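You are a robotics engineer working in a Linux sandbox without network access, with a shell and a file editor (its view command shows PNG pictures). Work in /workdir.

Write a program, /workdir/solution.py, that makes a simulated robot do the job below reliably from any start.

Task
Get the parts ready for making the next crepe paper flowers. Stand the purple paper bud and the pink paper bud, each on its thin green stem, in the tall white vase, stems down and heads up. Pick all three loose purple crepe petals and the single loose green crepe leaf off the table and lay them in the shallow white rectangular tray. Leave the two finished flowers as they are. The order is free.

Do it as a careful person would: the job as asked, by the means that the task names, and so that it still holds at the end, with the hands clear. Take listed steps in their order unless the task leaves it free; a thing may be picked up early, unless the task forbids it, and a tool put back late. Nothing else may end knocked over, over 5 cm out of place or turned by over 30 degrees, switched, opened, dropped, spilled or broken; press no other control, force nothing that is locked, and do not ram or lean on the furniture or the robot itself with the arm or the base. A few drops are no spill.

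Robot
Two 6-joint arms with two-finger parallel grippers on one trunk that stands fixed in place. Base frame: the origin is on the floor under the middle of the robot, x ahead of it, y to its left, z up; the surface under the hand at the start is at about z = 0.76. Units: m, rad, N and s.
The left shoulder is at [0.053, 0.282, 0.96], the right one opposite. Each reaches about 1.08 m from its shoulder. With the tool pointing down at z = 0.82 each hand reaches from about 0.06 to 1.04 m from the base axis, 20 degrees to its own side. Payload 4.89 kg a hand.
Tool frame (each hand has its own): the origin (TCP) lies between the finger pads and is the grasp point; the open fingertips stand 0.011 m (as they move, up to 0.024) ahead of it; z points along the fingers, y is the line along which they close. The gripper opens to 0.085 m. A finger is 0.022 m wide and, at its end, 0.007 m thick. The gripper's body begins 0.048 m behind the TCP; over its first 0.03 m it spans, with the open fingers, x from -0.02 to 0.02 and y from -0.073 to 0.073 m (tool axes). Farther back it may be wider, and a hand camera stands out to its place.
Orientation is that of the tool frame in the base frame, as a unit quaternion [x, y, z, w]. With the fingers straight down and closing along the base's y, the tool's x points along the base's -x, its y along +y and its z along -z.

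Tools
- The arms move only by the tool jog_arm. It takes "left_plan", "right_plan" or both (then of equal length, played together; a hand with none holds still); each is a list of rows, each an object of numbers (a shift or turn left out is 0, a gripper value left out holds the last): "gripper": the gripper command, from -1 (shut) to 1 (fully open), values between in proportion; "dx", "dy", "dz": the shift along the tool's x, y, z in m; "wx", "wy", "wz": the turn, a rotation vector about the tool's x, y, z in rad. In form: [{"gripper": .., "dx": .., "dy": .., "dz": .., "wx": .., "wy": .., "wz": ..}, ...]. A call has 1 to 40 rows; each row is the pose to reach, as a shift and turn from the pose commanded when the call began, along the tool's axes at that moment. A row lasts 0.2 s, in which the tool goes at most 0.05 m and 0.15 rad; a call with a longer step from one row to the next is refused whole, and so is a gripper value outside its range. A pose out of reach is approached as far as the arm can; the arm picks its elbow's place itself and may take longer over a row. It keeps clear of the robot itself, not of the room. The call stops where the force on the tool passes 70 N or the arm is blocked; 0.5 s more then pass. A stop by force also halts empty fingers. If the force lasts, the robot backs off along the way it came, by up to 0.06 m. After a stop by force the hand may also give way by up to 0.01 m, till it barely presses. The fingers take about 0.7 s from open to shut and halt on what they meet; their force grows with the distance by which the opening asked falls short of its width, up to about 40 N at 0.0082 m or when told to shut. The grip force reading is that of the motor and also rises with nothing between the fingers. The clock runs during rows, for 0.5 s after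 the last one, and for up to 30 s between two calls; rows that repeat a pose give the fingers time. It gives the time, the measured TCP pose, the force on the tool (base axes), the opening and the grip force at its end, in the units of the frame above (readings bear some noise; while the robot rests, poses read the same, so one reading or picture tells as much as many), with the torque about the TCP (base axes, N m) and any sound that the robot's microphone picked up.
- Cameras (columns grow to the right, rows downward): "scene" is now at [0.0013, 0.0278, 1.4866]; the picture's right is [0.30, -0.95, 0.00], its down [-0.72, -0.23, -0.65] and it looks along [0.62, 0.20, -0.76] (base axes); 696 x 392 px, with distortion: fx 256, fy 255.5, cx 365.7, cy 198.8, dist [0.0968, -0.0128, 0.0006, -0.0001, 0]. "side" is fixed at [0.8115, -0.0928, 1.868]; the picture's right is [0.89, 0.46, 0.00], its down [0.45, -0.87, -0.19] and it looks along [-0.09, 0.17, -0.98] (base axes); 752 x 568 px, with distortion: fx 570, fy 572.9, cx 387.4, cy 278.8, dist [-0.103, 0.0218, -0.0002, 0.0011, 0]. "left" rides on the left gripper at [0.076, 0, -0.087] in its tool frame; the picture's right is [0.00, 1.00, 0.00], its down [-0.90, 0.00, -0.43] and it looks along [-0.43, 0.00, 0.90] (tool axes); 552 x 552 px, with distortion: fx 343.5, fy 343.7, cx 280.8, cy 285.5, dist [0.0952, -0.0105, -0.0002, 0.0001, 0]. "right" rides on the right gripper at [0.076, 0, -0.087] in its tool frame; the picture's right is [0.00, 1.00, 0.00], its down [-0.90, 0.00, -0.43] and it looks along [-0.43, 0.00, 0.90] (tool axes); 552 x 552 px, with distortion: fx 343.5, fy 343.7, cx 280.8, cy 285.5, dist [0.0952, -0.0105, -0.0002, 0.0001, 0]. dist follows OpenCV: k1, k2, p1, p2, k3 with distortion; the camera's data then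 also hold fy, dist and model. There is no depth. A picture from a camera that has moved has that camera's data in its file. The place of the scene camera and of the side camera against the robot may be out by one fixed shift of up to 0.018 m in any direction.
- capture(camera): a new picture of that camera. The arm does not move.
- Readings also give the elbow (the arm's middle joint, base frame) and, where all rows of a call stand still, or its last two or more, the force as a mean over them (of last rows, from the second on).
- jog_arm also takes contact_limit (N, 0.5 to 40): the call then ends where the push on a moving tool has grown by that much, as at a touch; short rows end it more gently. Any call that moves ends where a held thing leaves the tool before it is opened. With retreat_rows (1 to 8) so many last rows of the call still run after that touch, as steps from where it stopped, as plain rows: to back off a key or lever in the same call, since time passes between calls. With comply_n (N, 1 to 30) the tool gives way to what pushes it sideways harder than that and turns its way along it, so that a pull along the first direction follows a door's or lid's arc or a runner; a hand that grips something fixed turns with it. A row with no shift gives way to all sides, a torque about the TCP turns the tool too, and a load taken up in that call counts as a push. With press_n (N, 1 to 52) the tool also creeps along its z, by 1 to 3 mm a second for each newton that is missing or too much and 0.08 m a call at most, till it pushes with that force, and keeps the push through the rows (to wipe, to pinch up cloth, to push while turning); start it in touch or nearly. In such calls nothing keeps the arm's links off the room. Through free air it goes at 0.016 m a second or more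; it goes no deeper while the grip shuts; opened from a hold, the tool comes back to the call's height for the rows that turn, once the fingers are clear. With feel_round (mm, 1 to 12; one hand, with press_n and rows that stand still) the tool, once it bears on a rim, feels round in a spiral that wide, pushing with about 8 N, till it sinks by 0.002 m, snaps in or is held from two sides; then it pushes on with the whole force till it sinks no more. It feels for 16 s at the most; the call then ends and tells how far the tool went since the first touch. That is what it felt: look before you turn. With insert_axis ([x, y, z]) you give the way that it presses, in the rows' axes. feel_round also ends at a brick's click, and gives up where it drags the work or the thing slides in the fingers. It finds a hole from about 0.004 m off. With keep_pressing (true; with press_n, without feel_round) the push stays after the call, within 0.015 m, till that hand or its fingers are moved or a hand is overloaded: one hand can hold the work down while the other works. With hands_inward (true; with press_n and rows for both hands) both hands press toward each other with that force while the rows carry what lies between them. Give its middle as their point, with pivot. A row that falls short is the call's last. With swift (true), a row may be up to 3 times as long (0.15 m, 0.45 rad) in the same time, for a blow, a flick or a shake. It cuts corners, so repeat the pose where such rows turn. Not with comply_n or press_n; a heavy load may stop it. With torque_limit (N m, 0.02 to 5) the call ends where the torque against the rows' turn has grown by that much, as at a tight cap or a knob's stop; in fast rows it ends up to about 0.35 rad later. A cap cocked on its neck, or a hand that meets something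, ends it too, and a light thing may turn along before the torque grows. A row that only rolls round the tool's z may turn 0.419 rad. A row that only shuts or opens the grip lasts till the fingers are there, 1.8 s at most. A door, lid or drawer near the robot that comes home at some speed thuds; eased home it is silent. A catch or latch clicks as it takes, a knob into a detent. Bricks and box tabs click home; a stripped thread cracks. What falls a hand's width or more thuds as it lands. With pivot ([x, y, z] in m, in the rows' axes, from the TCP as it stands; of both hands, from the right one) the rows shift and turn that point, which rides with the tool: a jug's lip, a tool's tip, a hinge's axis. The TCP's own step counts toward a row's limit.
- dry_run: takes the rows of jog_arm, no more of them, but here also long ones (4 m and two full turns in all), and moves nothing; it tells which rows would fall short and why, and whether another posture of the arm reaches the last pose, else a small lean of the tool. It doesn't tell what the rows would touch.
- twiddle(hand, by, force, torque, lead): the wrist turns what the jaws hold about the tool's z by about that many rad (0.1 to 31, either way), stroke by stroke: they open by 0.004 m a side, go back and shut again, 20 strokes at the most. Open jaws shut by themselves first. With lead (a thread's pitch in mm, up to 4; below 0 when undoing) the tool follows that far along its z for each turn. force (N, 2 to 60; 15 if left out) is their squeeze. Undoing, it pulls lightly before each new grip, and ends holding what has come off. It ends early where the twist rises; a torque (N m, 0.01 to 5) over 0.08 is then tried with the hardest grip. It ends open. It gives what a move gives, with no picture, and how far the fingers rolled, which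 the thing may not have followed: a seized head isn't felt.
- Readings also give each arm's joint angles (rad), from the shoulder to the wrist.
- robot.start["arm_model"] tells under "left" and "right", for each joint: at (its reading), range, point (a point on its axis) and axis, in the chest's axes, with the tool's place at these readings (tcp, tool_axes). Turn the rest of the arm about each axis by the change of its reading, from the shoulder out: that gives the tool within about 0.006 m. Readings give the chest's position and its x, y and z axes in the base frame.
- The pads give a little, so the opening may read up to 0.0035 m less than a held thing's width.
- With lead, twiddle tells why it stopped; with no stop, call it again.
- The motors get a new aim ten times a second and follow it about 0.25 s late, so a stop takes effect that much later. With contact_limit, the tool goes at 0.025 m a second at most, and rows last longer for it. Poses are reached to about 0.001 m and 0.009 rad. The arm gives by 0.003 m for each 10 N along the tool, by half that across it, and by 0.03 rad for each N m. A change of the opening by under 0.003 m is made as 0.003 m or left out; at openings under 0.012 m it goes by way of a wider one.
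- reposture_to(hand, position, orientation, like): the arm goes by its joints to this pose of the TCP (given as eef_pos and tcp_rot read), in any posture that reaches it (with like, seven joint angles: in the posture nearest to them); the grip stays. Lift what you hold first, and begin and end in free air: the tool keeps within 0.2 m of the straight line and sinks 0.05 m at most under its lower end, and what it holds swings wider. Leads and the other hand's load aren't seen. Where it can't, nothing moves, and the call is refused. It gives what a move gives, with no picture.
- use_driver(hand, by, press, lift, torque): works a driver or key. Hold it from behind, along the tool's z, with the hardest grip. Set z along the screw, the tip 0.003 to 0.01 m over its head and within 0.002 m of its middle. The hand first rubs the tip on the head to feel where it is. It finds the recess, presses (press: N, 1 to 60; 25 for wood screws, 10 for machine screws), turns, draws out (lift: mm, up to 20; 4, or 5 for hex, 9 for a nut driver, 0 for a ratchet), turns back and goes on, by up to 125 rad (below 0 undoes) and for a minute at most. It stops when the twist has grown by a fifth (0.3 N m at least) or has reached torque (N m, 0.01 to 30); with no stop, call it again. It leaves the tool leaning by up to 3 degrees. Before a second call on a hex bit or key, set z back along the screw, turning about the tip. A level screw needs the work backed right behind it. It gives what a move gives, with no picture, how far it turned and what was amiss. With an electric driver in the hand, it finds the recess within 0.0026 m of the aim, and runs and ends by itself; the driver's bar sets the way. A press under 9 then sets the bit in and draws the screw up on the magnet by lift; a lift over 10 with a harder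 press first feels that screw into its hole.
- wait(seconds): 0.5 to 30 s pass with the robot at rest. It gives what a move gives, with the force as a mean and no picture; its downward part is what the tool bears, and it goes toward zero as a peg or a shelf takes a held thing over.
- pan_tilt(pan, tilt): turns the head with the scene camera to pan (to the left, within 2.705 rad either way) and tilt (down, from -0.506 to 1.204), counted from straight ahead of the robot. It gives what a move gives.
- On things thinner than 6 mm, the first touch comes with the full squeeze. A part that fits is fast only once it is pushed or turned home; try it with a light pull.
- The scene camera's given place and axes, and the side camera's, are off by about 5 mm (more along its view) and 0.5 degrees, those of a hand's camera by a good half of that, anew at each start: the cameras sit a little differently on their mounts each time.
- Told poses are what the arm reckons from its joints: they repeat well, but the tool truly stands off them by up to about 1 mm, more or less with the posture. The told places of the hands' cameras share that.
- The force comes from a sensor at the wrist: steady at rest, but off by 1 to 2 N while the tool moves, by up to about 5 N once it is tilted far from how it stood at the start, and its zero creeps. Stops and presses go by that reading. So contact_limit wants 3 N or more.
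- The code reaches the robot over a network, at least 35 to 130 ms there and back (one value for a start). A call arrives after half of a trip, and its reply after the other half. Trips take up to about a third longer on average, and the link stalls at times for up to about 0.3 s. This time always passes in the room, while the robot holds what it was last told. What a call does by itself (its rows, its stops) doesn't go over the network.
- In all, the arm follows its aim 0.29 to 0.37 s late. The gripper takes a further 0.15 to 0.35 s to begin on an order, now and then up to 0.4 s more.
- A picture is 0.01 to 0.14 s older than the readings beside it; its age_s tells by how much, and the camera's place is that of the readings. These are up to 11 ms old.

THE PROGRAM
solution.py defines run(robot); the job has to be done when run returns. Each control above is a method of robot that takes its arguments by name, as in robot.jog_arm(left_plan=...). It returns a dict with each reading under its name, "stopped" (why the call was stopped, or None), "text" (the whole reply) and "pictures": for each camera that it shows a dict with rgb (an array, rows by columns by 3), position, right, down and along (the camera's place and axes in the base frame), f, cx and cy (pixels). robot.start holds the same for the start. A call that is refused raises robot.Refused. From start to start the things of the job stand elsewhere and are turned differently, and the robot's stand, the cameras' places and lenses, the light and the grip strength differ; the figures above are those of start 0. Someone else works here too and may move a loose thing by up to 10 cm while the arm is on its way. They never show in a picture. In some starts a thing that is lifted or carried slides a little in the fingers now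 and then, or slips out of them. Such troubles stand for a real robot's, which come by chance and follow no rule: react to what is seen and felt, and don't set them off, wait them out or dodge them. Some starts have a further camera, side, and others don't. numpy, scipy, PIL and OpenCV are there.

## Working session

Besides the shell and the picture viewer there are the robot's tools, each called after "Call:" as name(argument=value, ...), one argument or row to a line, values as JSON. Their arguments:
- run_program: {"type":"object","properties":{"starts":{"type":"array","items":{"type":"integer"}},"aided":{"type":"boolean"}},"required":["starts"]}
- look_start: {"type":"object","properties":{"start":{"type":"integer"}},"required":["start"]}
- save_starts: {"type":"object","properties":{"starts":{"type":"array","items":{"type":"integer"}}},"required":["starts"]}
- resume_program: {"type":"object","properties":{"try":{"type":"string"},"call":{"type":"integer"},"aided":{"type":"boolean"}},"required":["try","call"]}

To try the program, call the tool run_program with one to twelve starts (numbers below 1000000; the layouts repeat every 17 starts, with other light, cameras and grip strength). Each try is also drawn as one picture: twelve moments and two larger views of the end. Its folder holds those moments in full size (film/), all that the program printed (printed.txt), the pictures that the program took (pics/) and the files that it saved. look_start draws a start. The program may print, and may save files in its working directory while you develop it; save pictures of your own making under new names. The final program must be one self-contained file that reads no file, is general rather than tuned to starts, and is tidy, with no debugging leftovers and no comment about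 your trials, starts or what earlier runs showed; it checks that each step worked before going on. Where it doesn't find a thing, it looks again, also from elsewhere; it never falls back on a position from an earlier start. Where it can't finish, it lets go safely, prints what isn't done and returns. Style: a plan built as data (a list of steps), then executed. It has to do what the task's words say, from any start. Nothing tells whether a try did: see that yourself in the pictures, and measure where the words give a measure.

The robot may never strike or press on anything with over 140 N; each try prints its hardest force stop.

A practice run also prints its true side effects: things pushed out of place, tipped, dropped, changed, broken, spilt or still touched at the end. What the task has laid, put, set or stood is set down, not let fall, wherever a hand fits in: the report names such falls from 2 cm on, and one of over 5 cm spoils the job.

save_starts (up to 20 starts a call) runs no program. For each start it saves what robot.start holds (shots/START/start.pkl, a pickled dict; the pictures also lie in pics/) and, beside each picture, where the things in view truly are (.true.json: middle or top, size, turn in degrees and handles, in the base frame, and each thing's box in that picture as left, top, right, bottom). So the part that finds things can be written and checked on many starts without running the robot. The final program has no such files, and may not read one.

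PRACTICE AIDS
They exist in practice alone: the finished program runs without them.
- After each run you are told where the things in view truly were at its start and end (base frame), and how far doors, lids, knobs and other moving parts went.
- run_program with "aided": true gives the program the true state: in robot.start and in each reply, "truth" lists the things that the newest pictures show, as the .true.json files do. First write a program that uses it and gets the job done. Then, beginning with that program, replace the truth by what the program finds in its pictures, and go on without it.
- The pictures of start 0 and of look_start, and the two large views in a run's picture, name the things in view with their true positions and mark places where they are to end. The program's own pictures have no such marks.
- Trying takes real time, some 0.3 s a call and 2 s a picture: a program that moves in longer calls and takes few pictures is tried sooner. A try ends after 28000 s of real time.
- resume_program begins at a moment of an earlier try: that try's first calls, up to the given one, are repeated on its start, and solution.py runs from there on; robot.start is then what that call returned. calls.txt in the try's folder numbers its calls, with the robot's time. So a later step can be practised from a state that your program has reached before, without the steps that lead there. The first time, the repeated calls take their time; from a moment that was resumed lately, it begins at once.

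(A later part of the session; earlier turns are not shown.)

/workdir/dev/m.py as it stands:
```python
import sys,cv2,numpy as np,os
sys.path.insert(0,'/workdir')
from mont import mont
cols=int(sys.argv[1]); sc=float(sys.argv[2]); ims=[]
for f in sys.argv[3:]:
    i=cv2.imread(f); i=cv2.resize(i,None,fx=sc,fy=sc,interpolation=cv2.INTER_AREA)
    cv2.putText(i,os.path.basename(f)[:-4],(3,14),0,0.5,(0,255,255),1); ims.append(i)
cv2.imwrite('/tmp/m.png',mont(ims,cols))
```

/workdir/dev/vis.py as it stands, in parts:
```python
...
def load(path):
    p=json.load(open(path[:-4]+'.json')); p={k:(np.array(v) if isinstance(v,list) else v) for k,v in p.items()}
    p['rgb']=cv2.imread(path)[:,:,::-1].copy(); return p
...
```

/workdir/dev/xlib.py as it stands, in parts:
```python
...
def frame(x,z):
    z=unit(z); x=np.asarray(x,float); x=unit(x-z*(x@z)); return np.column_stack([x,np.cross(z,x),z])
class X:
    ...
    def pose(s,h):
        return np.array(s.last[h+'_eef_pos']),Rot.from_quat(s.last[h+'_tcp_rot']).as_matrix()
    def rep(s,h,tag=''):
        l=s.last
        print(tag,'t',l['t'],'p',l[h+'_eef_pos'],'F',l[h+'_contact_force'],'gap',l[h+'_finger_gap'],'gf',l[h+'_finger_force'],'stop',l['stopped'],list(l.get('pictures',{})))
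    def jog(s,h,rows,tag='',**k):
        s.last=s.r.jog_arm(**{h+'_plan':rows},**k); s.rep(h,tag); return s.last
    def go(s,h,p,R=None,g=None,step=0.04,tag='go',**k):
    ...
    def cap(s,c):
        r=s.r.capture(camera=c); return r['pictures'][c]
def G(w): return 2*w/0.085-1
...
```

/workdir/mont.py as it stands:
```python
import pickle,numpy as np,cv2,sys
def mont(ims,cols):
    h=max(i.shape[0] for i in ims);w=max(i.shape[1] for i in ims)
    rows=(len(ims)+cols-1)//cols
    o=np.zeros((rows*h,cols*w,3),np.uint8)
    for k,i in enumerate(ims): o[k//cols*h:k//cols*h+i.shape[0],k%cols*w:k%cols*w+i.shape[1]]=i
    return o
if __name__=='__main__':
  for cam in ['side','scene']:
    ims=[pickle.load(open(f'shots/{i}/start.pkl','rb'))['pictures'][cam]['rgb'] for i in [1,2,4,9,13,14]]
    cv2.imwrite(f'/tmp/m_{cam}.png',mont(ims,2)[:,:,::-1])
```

View /tmp/m.png

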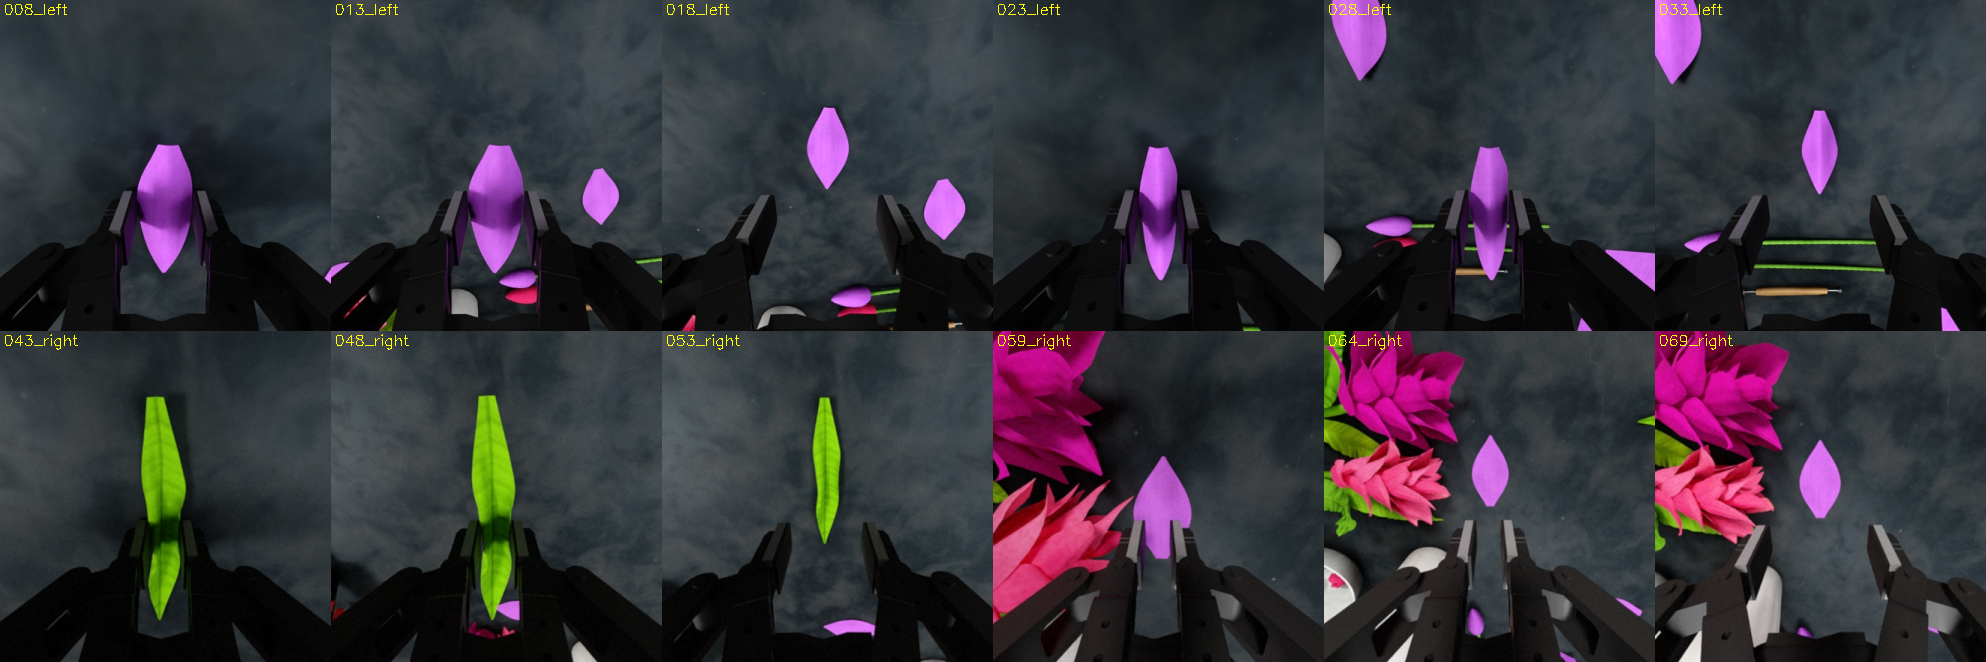

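```bash
cd /workdir; cat > dev/e4.py <<'E'
def state(x,name,p):
    T=[t for t in x.r.capture(camera='side')['truth'] if name in t['name']]
    if not T: print('   STATE none'); return
    t=min(T,key=lambda t:np.linalg.norm(np.array(t['centre'][:2])-p[:2])); print('   STATE',{k:v for k,v in t.items() if k not in('corners',)})
def run(robot):
    x=X(robot); D=[0,0,-1]; Z=np.array([0,0,1.])
    h='right'; c=np.array([0.875,-0.214,0.76]); R=frame([-1,0,0],D)
    x.go(h,c+[0,0,0.15],R,g=G(0.016)); x.cap(h)
    x.go(h,c+[0,0,0.04]); x.go(h,c+[0,0,0.01],R,step=0.004,contact_limit=3)
    x.go(h,x.pose(h)[0]+[-0.06,0,0],R,step=0.01,press_n=3,tag='drag'); x.cap(h)
    x.go(h,c+[-0.06,0,0.15]); x.cap(h)
    x.go(h,[0.5,-0.35,1.15]); state(x,'petal',c)
    # far pink bud, rolled grasp
    h='left'; ph=np.radians(15); z=np.array([np.sin(ph),0,-np.cos(ph)]); R=frame([0.017,1,0],z)
    s=np.array([0.975,0.14,0.7665]); p=s-0.021*z
    x.go(h,p-0.12*z,R,g=G(0.016)); x.go(h,p-0.025*z,R); x.cap(h)
    x.go(h,p-0.012*Z,R,step=0.004,contact_limit=3); x.cap(h)
    x.jog(h,[{'gripper':-1}],'shut'); x.cap(h)
    x.go(h,p-0.15*z,R,step=0.02); x.cap(h)
    x.go(h,[0.7,0.2,1.15],R)
    H=np.array([0.62,0.0,1.17]); a=np.radians(55)
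    zg=np.array([np.cos(a),-np.sin(a),0]); x.go(h,H-0.021*zg,frame(-Z,zg)); x.cap(h); print(x.last['left_joint angles'])
    th=np.radians(45); zr=np.array([np.cos(a)*np.cos(th),np.sin(a)*np.cos(th),-np.sin(th)]); Rr=frame(-Z,zr)
    q=H+(0.168-0.115)*Z-0.015*zr
    x.go('right',q-0.1*zr,Rr,g=G(0.035)); x.cap('right'); print(x.last['right_joint angles']); state(x,'bud',H)
    x.go('right',q,Rr,step=0.02); x.cap('right'); x.cap('left'); x.cap('scene'); x.rep('left')
    x.jog('right',[{'gripper':-1}],'shut'); x.rep('left')
    x.jog('left',[{'gripper':G(0.03)}],'open'); x.rep('right')
    x.go('left',H-0.2*zg,frame(-Z,zg)); x.cap('left'); x.cap('right'); state(x,'bud',H)
    x.go('left',[0.6,0.2,1.2],frame(-Z,[1,-0.5,-0.3]))
    V=np.array([0.99,-0.079,0.95]); a=np.radians(25)
    zr=np.array([np.cos(a)*np.cos(th),np.sin(a)*np.cos(th),-np.sin(th)]); Rr=frame(-Z,zr); f=np.array([np.cos(a),np.sin(a),0])
    q=V+0.2*Z-0.015*zr
    x.go('right',q-0.08*f,Rr); x.cap('right'); x.cap('left'); print(x.last['right_joint angles'])
    x.go('right',q,Rr); x.cap('right');print(x.last['right_joint angles'])
    x.go('right',q-0.15*Z,Rr,step=0.02); x.cap('right')
    x.go('right',q-0.215*Z,Rr,step=0.004,contact_limit=3); x.cap('right'); x.cap('left')
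    x.jog('right',[{'gripper':G(0.014)}],'open'); x.cap('right')
    x.go('right',x.pose('right')[0]-0.15*zr,Rr,step=0.02); x.cap('right'); x.cap('left'); state(x,'bud',V)
E
cat dev/xlib.py dev/e4.py > solution.py
```

```text
(no output)
```

Call:
run_program(
  starts=[0],
  aided=true,
)

```text
start 0: the program ran to its end; ended at 60 s after 52 calls; force stops 0; side effects: none; picture: runs/006_start0/film.png
truly, at the start (base frame, m): paper bud middle [0.934, 0.126, 0.767], turned -88.0 degrees; tall vase middle [0.99, -0.079, 0.855], turned -103.0 degrees; paper bud middle [0.975, 0.131, 0.767], turned -91.0 degrees; crepe petal middle [0.887, -0.214, 0.761], its own corners [[0.874, -0.189, 0.762], [0.868, -0.229, 0.762], [0.903, -0.233, 0.762], [0.905, -0.192, 0.762]], 100% lying open; petal tray middle [0.484, 0.07, 0.771], turned -147.0 degrees; crepe petal middle [0.717, 0.032, 0.761], its own corners [[0.691, 0.021, 0.762], [0.731, 0.011, 0.762], [0.737, 0.047, 0.762], [0.696, 0.052, 0.761]], 100% lying open; crepe petal middle [0.813, 0.156, 0.761], its own corners [[0.791, 0.138, 0.762], [0.831, 0.14, 0.762], [0.828, 0.175, 0.762], [0.788, 0.17, 0.761]], 100% lying open; crepe leaf middle [0.65, -0.25, 0.762], its own corners [[0.607, -0.264, 0.76], [0.681, -0.263, 0.76], [0.68, -0.236, 0.766], [0.607, -0.24, 0.766]], 100% lying open
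truly, at the end (base frame, m): paper bud middle [0.934, 0.126, 0.767], turned -88.0 degrees; tall vase middle [0.99, -0.079, 0.855], turned -103.0 degrees; paper bud middle [0.992, -0.094, 0.89], turned -49.0 degrees; crepe petal middle [0.828, -0.214, 0.761], its own corners [[0.815, -0.189, 0.761], [0.809, -0.229, 0.762], [0.844, -0.233, 0.762], [0.846, -0.192, 0.762]], 100% lying open; petal tray middle [0.484, 0.07, 0.771], turned -147.0 degrees; crepe petal middle [0.717, 0.032, 0.761], its own corners [[0.691, 0.021, 0.762], [0.731, 0.011, 0.762], [0.737, 0.047, 0.762], [0.696, 0.052, 0.761]], 100% lying open; crepe petal middle [0.813, 0.156, 0.761], its own corners [[0.791, 0.138, 0.762], [0.831, 0.14, 0.762], [0.828, 0.175, 0.762], [0.788, 0.17, 0.761]], 100% lying open; crepe leaf middle [0.65, -0.25, 0.762], its own corners [[0.607, -0.264, 0.76], [0.681, -0.263, 0.76], [0.68, -0.236, 0.766], [0.607, -0.24, 0.766]], 100% lying open; pink paper flower middle [1.075, -0.261, 0.792], turned -90.0 degrees; magenta paper flower middle [1.056, -0.324, 0.793], turned -90.0 degrees; crumpled paper scrap middle [1.117, -0.081, 0.772], turned 10.0 degrees; scrap dish middle [1.135, -0.09, 0.78], turned -90.0 degrees; crumpled paper scrap middle [1.135, -0.109, 0.772], turned -90.0 degrees; crumpled paper scrap middle [1.152, -0.079, 0.772], turned -40.0 degrees; ball tool middle [1.025, 0.128, 0.765], turned -86.0 degrees; glue gun middle [0.863, -0.488, 0.821], turned -90.0 degrees
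truly, parts that move: glue gun trigger turns from 0 (shut) to 18 (open) degrees: -0 at the start, -0 to -0 on the way, -0 at the end; top right bits cabinet drawer slides from 0 (shut) to 94 (open) mm: 0 at the start, 0 to 0 on the way, 0 at the end
r along as the tool got []
shut t 22.8 p [0.9677, 0.1399, 0.7866] F [-0.4, 0.6, 0.4] gap 0.0048 gf 37.0 stop None []
go t 25.3 p [0.9308, 0.1396, 0.9313] F [0.0, 0.6, 0.0] gap 0.0048 gf 36.8 stop None []
go t 28.1 p [0.7006, 0.2007, 1.15] F [0.2, 0.0, -0.2] gap 0.0048 gf 36.8 stop None []
go t 31.3 p [0.6066, 0.0174, 1.1706] F [2.0, -0.6, 0.4] gap 0.0048 gf 36.6 stop None []
[0.166, 0.396, 0.0, 1.977, 3.946, 0.777, -0.002]
go t 34.0 p [0.5727, -0.0663, 1.3046] F [-3.1, 0.3, -6.2] gap 0.0349 gf 0.0 stop None []
[0.187, -0.059, 0.0, 1.543, 2.105, 1.058, -0.602]
   STATE {'name': 'paper bud', 'centre': [0.619, 0.001, 1.178], 'size': [0.247, 0.024, 0.021], 'yaw': 132.0, 'tilt': 92, 'foot_top_z': [1.054, 1.302]}
go t 36.3 p [0.6143, -0.0085, 1.2338] F [-2.3, 0.6, -5.7] gap 0.0349 gf 0.1 stop None []
 t 36.3 p [0.6076, 0.0176, 1.1705] F [2.3, 0.0, 0.2] gap 0.0043 gf 36.3 stop None []
shut t 38.3 p [0.6138, -0.008, 1.2335] F [-5.3, 0.9, -5.4] gap 0.0048 gf 36.6 stop None []
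 t 38.3 p [0.6082, 0.0172, 1.1704] F [4.5, -1.3, 0.6] gap 0.0043 gf 36.0 stop None []
open t 39.7 p [0.6069, 0.0167, 1.1704] F [2.3, -0.4, -0.1] gap 0.03 gf 0.0 stop None []
 t 39.7 p [0.6143, -0.0086, 1.2335] F [-3.5, 0.4, -5.3] gap 0.0048 gf 37.1 stop None []
go t 41.5 p [0.5067, 0.1642, 1.1697] F [2.4, -0.4, 0.1] gap 0.03 gf 0.0 stop None []
   STATE {'name': 'paper bud', 'centre': [0.62, 0.0, 1.178], 'size': [0.247, 0.024, 0.021], 'yaw': 6.0, 'tilt': 90, 'foot_top_z': [1.055, 1.302]}
go t 43.9 p [0.5993, 0.2001, 1.2002] F [1.1, 0.0, 0.2] gap 0.03 gf 0.1 stop None []
go t 46.5 p [0.9083, -0.1173, 1.1613] F [-2.8, 0.9, -4.9] gap 0.0048 gf 36.5 stop None []
[0.136, 0.644, 0.0, 1.019, 2.426, 1.36, -0.213]
go t 48.0 p [0.9798, -0.0832, 1.1596] F [-2.8, 0.8, -5.1] gap 0.0048 gf 36.7 stop None []
[0.166, 0.913, 0.0, 0.552, 2.231, 1.379, -0.19]
go t 50.5 p [0.981, -0.0839, 1.0116] F [-3.1, 1.2, -5.4] gap 0.0048 gf 37.1 stop None []
go t 54.9 p [0.9817, -0.0834, 0.9498] F [-2.0, 1.6, -4.5] gap 0.0048 gf 36.5 stop stopped in row 17 (right hand): the force on the tool changed by as much as was asked; the commanded pose now lies on the row's line, as far along as the tool got []
open t 57.3 p [0.9807, -0.0836, 0.9512] F [-1.9, 1.7, -2.9] gap 0.014 gf 0.0 stop None []
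go t 59.8 p [0.885, -0.1288, 1.0558] F [-2.5, 1.0, -5.7] gap 0.014 gf 0.0 stop None []
   STATE {'name': 'paper bud', 'centre': [0.992, -0.094, 0.89], 'size': [0.247, 0.024, 0.021], 'yaw': -49.0, 'tilt': 82, 'foot_top_z': [0.766, 1.014]}
```

```bash
cd /workdir; R=$(ls -d runs/* | tail -1); cut -c1-190 $R/printed.txt | head -40;  python3 dev/m.py 7 0.5 $(ls $R/pics/*_{left,right}.png | grep -v /000_ | sort)
```

```text
go t 3.4 p [0.8746, -0.2139, 0.9099] F [0.0, 0.8, 0.4] gap 0.016 gf 0.0 stop None []
go t 4.9 p [0.8751, -0.2139, 0.7998] F [0.3, 0.7, 0.5] gap 0.016 gf 0.0 stop None []
go t 6.8 p [0.8752, -0.214, 0.7854] F [-1.0, 0.9, 1.6] gap 0.016 gf 0.1 stop stopped in row 6 (right hand): the force on the tool changed by as much as was asked; the commanded pose now lies
drag t 9.0 p [0.8157, -0.214, 0.7853] F [1.5, 0.8, 2.5] gap 0.016 gf 0.1 stop None []
go t 10.7 p [0.8151, -0.2142, 0.9094] F [0.1, -0.1, -0.5] gap 0.016 gf 0.1 stop None []
go t 13.8 p [0.4993, -0.35, 1.1491] F [-0.4, 1.0, 0.7] gap 0.016 gf 0.0 stop None []
   STATE {'name': 'crepe petal', 'centre': [0.828, -0.214, 0.761], 'top_z': 0.763, 'own_corners': [[0.815, -0.189, 0.761], [0.809, -0.229, 0.762], [0.844, -0.233, 0.762], [0.846, -0.192, 0.7
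go t 17.1 p [0.9377, 0.1399, 0.9036] F [-0.5, -0.4, 0.3] gap 0.016 gf 0.0 stop None []
go t 18.5 p [0.9643, 0.1399, 0.8109] F [-0.5, 0.2, 0.1] gap 0.016 gf 0.1 stop None []
go t 21.1 p [0.9678, 0.1399, 0.7866] F [-1.1, 0.2, 0.6] gap 0.016 gf 0.0 stop stopped in row 9 (left hand): the force on the tool changed by as much as was asked; the commanded pose now lies
shut t 22.8 p [0.9677, 0.1399, 0.7866] F [-0.4, 0.6, 0.4] gap 0.0048 gf 37.0 stop None []
go t 25.3 p [0.9308, 0.1396, 0.9313] F [0.0, 0.6, 0.0] gap 0.0048 gf 36.8 stop None []
go t 28.1 p [0.7006, 0.2007, 1.15] F [0.2, 0.0, -0.2] gap 0.0048 gf 36.8 stop None []
go t 31.3 p [0.6066, 0.0174, 1.1706] F [2.0, -0.6, 0.4] gap 0.0048 gf 36.6 stop None []
[0.166, 0.396, 0.0, 1.977, 3.946, 0.777, -0.002]
go t 34.0 p [0.5727, -0.0663, 1.3046] F [-3.1, 0.3, -6.2] gap 0.0349 gf 0.0 stop None []
[0.187, -0.059, 0.0, 1.543, 2.105, 1.058, -0.602]
   STATE {'name': 'paper bud', 'centre': [0.619, 0.001, 1.178], 'size': [0.247, 0.024, 0.021], 'yaw': 132.0, 'tilt': 92, 'foot_top_z': [1.054, 1.302]}
go t 36.3 p [0.6143, -0.0085, 1.2338] F [-2.3, 0.6, -5.7] gap 0.0349 gf 0.1 stop None []
 t 36.3 p [0.6076, 0.0176, 1.1705] F [2.3, 0.0, 0.2] gap 0.0043 gf 36.3 stop None []
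shut t 38.3 p [0.6138, -0.008, 1.2335] F [-5.3, 0.9, -5.4] gap 0.0048 gf 36.6 stop None []
 t 38.3 p [0.6082, 0.0172, 1.1704] F [4.5, -1.3, 0.6] gap 0.0043 gf 36.0 stop None []
open t 39.7 p [0.6069, 0.0167, 1.1704] F [2.3, -0.4, -0.1] gap 0.03 gf 0.0 stop None []
 t 39.7 p [0.6143, -0.0086, 1.2335] F [-3.5, 0.4, -5.3] gap 0.0048 gf 37.1 stop None []
go t 41.5 p [0.5067, 0.1642, 1.1697] F [2.4, -0.4, 0.1] gap 0.03 gf 0.0 stop None []
   STATE {'name': 'paper bud', 'centre': [0.62, 0.0, 1.178], 'size': [0.247, 0.024, 0.021], 'yaw': 6.0, 'tilt': 90, 'foot_top_z': [1.055, 1.302]}
go t 43.9 p [0.5993, 0.2001, 1.2002] F [1.1, 0.0, 0.2] gap 0.03 gf 0.1 stop None []
go t 46.5 p [0.9083, -0.1173, 1.1613] F [-2.8, 0.9, -4.9] gap 0.0048 gf 36.5 stop None []
[0.136, 0.644, 0.0, 1.019, 2.426, 1.36, -0.213]
go t 48.0 p [0.9798, -0.0832, 1.1596] F [-2.8, 0.8, -5.1] gap 0.0048 gf 36.7 stop None []
[0.166, 0.913, 0.0, 0.552, 2.231, 1.379, -0.19]
go t 50.5 p [0.981, -0.0839, 1.0116] F [-3.1, 1.2, -5.4] gap 0.0048 gf 37.1 stop None []
go t 54.9 p [0.9817, -0.0834, 0.9498] F [-2.0, 1.6, -4.5] gap 0.0048 gf 36.5 stop stopped in row 17 (right hand): the force on the tool changed by as much as was asked; the commanded pose no
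open t 57.3 p [0.9807, -0.0836, 0.9512] F [-1.9, 1.7, -2.9] gap 0.014 gf 0.0 stop None []
go t 59.8 p [0.885, -0.1288, 1.0558] F [-2.5, 1.0, -5.7] gap 0.014 gf 0.0 stop None []
   STATE {'name': 'paper bud', 'centre': [0.992, -0.094, 0.89], 'size': [0.247, 0.024, 0.021], 'yaw': -49.0, 'tilt': 82, 'foot_top_z': [0.766, 1.014]}
```

View /tmp/m.png

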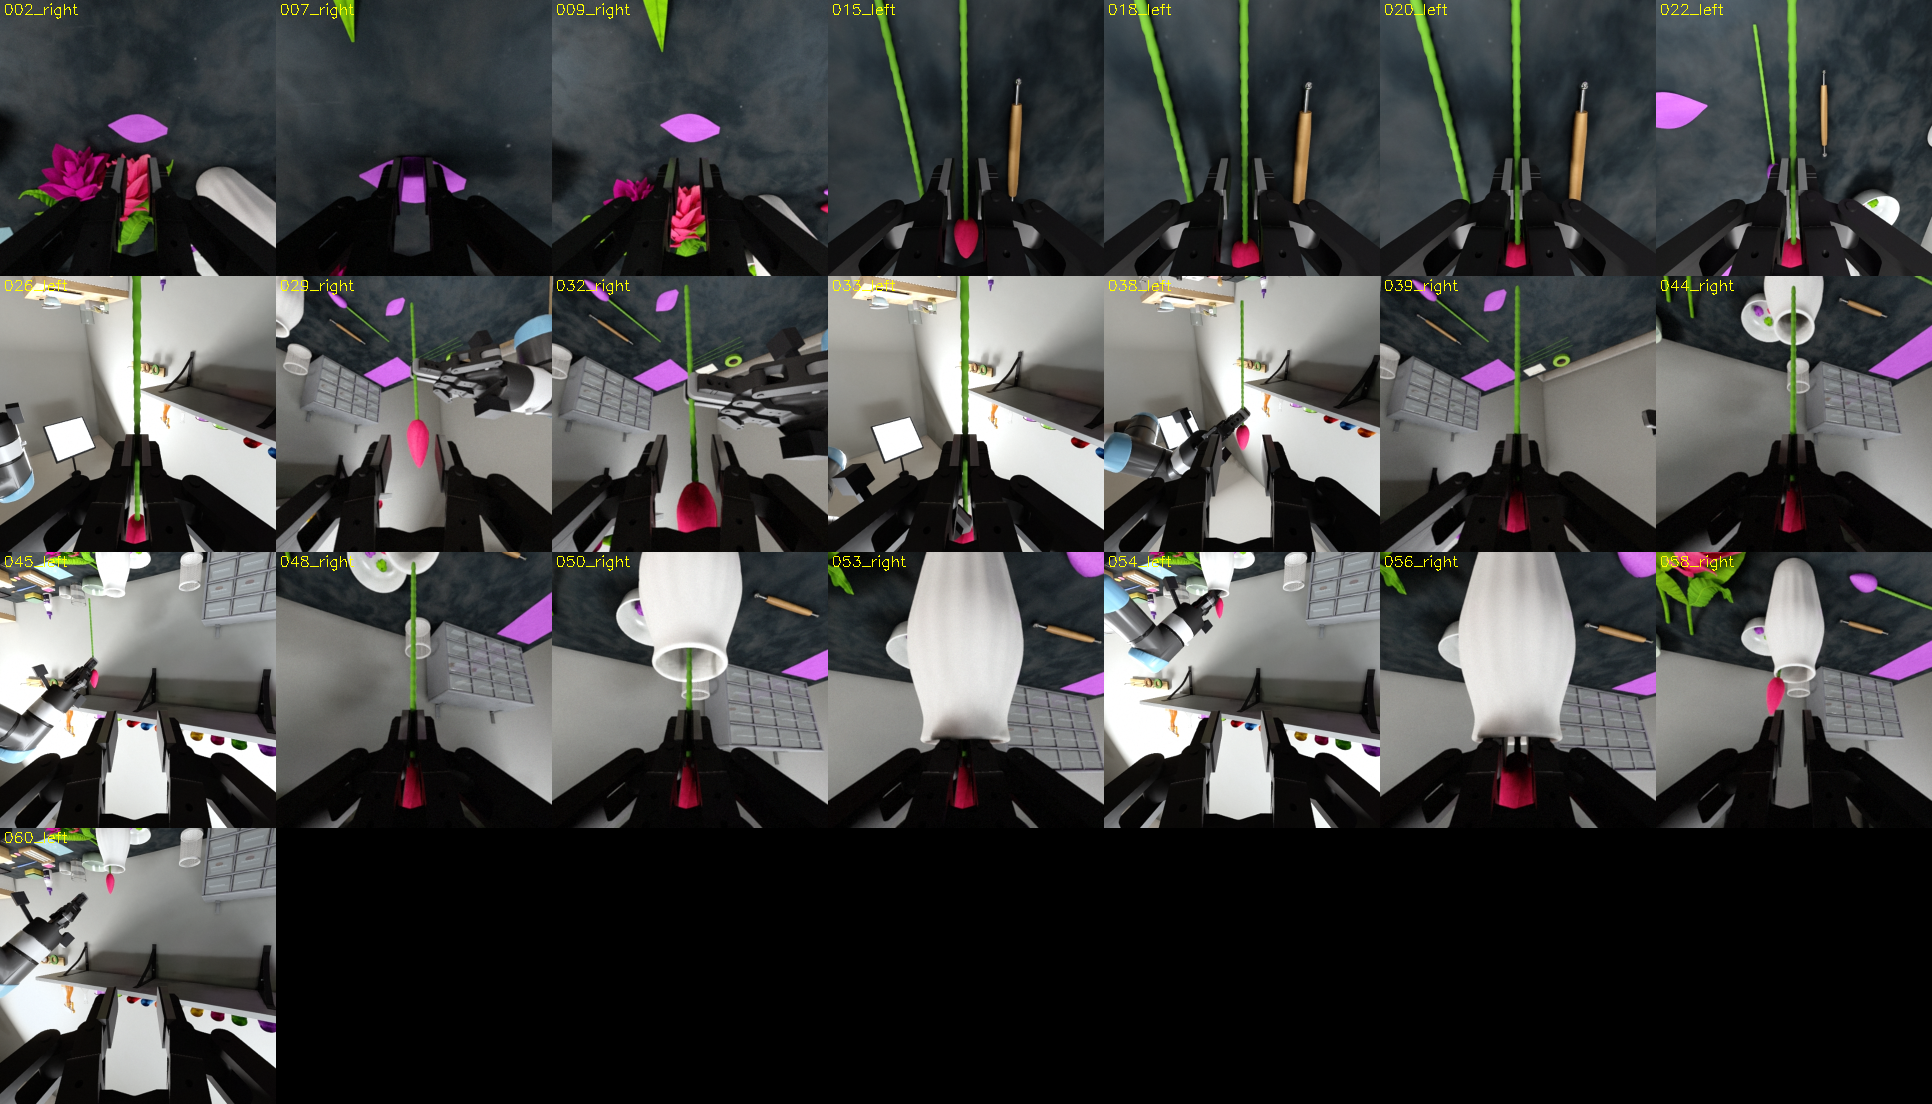

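```bash
cd /workdir; cat > /tmp/a.py <<'E'
import sys; sys.path[:0]=['/workdir','/workdir/dev']
from vis import *
d='runs/006_start0/pics/'
def ray(p,u,v): 
    r=p['along']+p['right']*(u-p['cx'])/p['f']+p['down']*(v-p['cy'])/p['fy']; return r/np.linalg.norm(r)
A=[];b=[]
for f,uv in (('060_left.png',(280,352)),('054_left.png',(280,332)),('026_left.png',(420,270))):
    p=load(d+f); r=ray(p,*uv); n=np.array([r[2],-r[0]]); A.append(n); b.append(n@p['position'][[0,2]]); print(p['position'],r)
import pickle
print(np.linalg.lstsq(np.array(A),np.array(b),rcond=None))
E
python3 /tmp/a.py
cat > dev/e5.py <<'E'
import json
def run(robot):
    x=X(robot); D=[0,0,-1]; T=[]
    def cap(c):
        r=robot.capture(camera=c); T.extend(r['truth'])
    x.go('left',[0.48,0.22,1.25],frame([-1,0,0],D),step=0.049); x.go('right',[0.48,-0.28,1.25],frame([-1,0,0],D),step=0.049); cap('left'); cap('right')
    R=frame([-1,0,0],[0.2,0,-1])
    x.go('left',[0.74,0.17,1.22],R,step=0.049); x.go('right',[0.74,-0.3,1.22],R,step=0.049); cap('left'); cap('right')
    json.dump(T,open('truth.json','w'))
E
cat dev/xlib.py dev/e5.py > solution.py
```

```text
[0.5051 0.2456 1.1494] [ 0.83077329 -0.41754933  0.36806018]
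[0.5051 0.2457 1.1494] [ 0.84796505 -0.42637323  0.31489861]
[0.556  0.0875 1.095 ] [ 0.79519565 -0.48526919  0.36356251]
(array([1.09160827, 1.37295279]), array([0.00162438]), np.int32(2), array([1.55109109, 0.04988661]))
```

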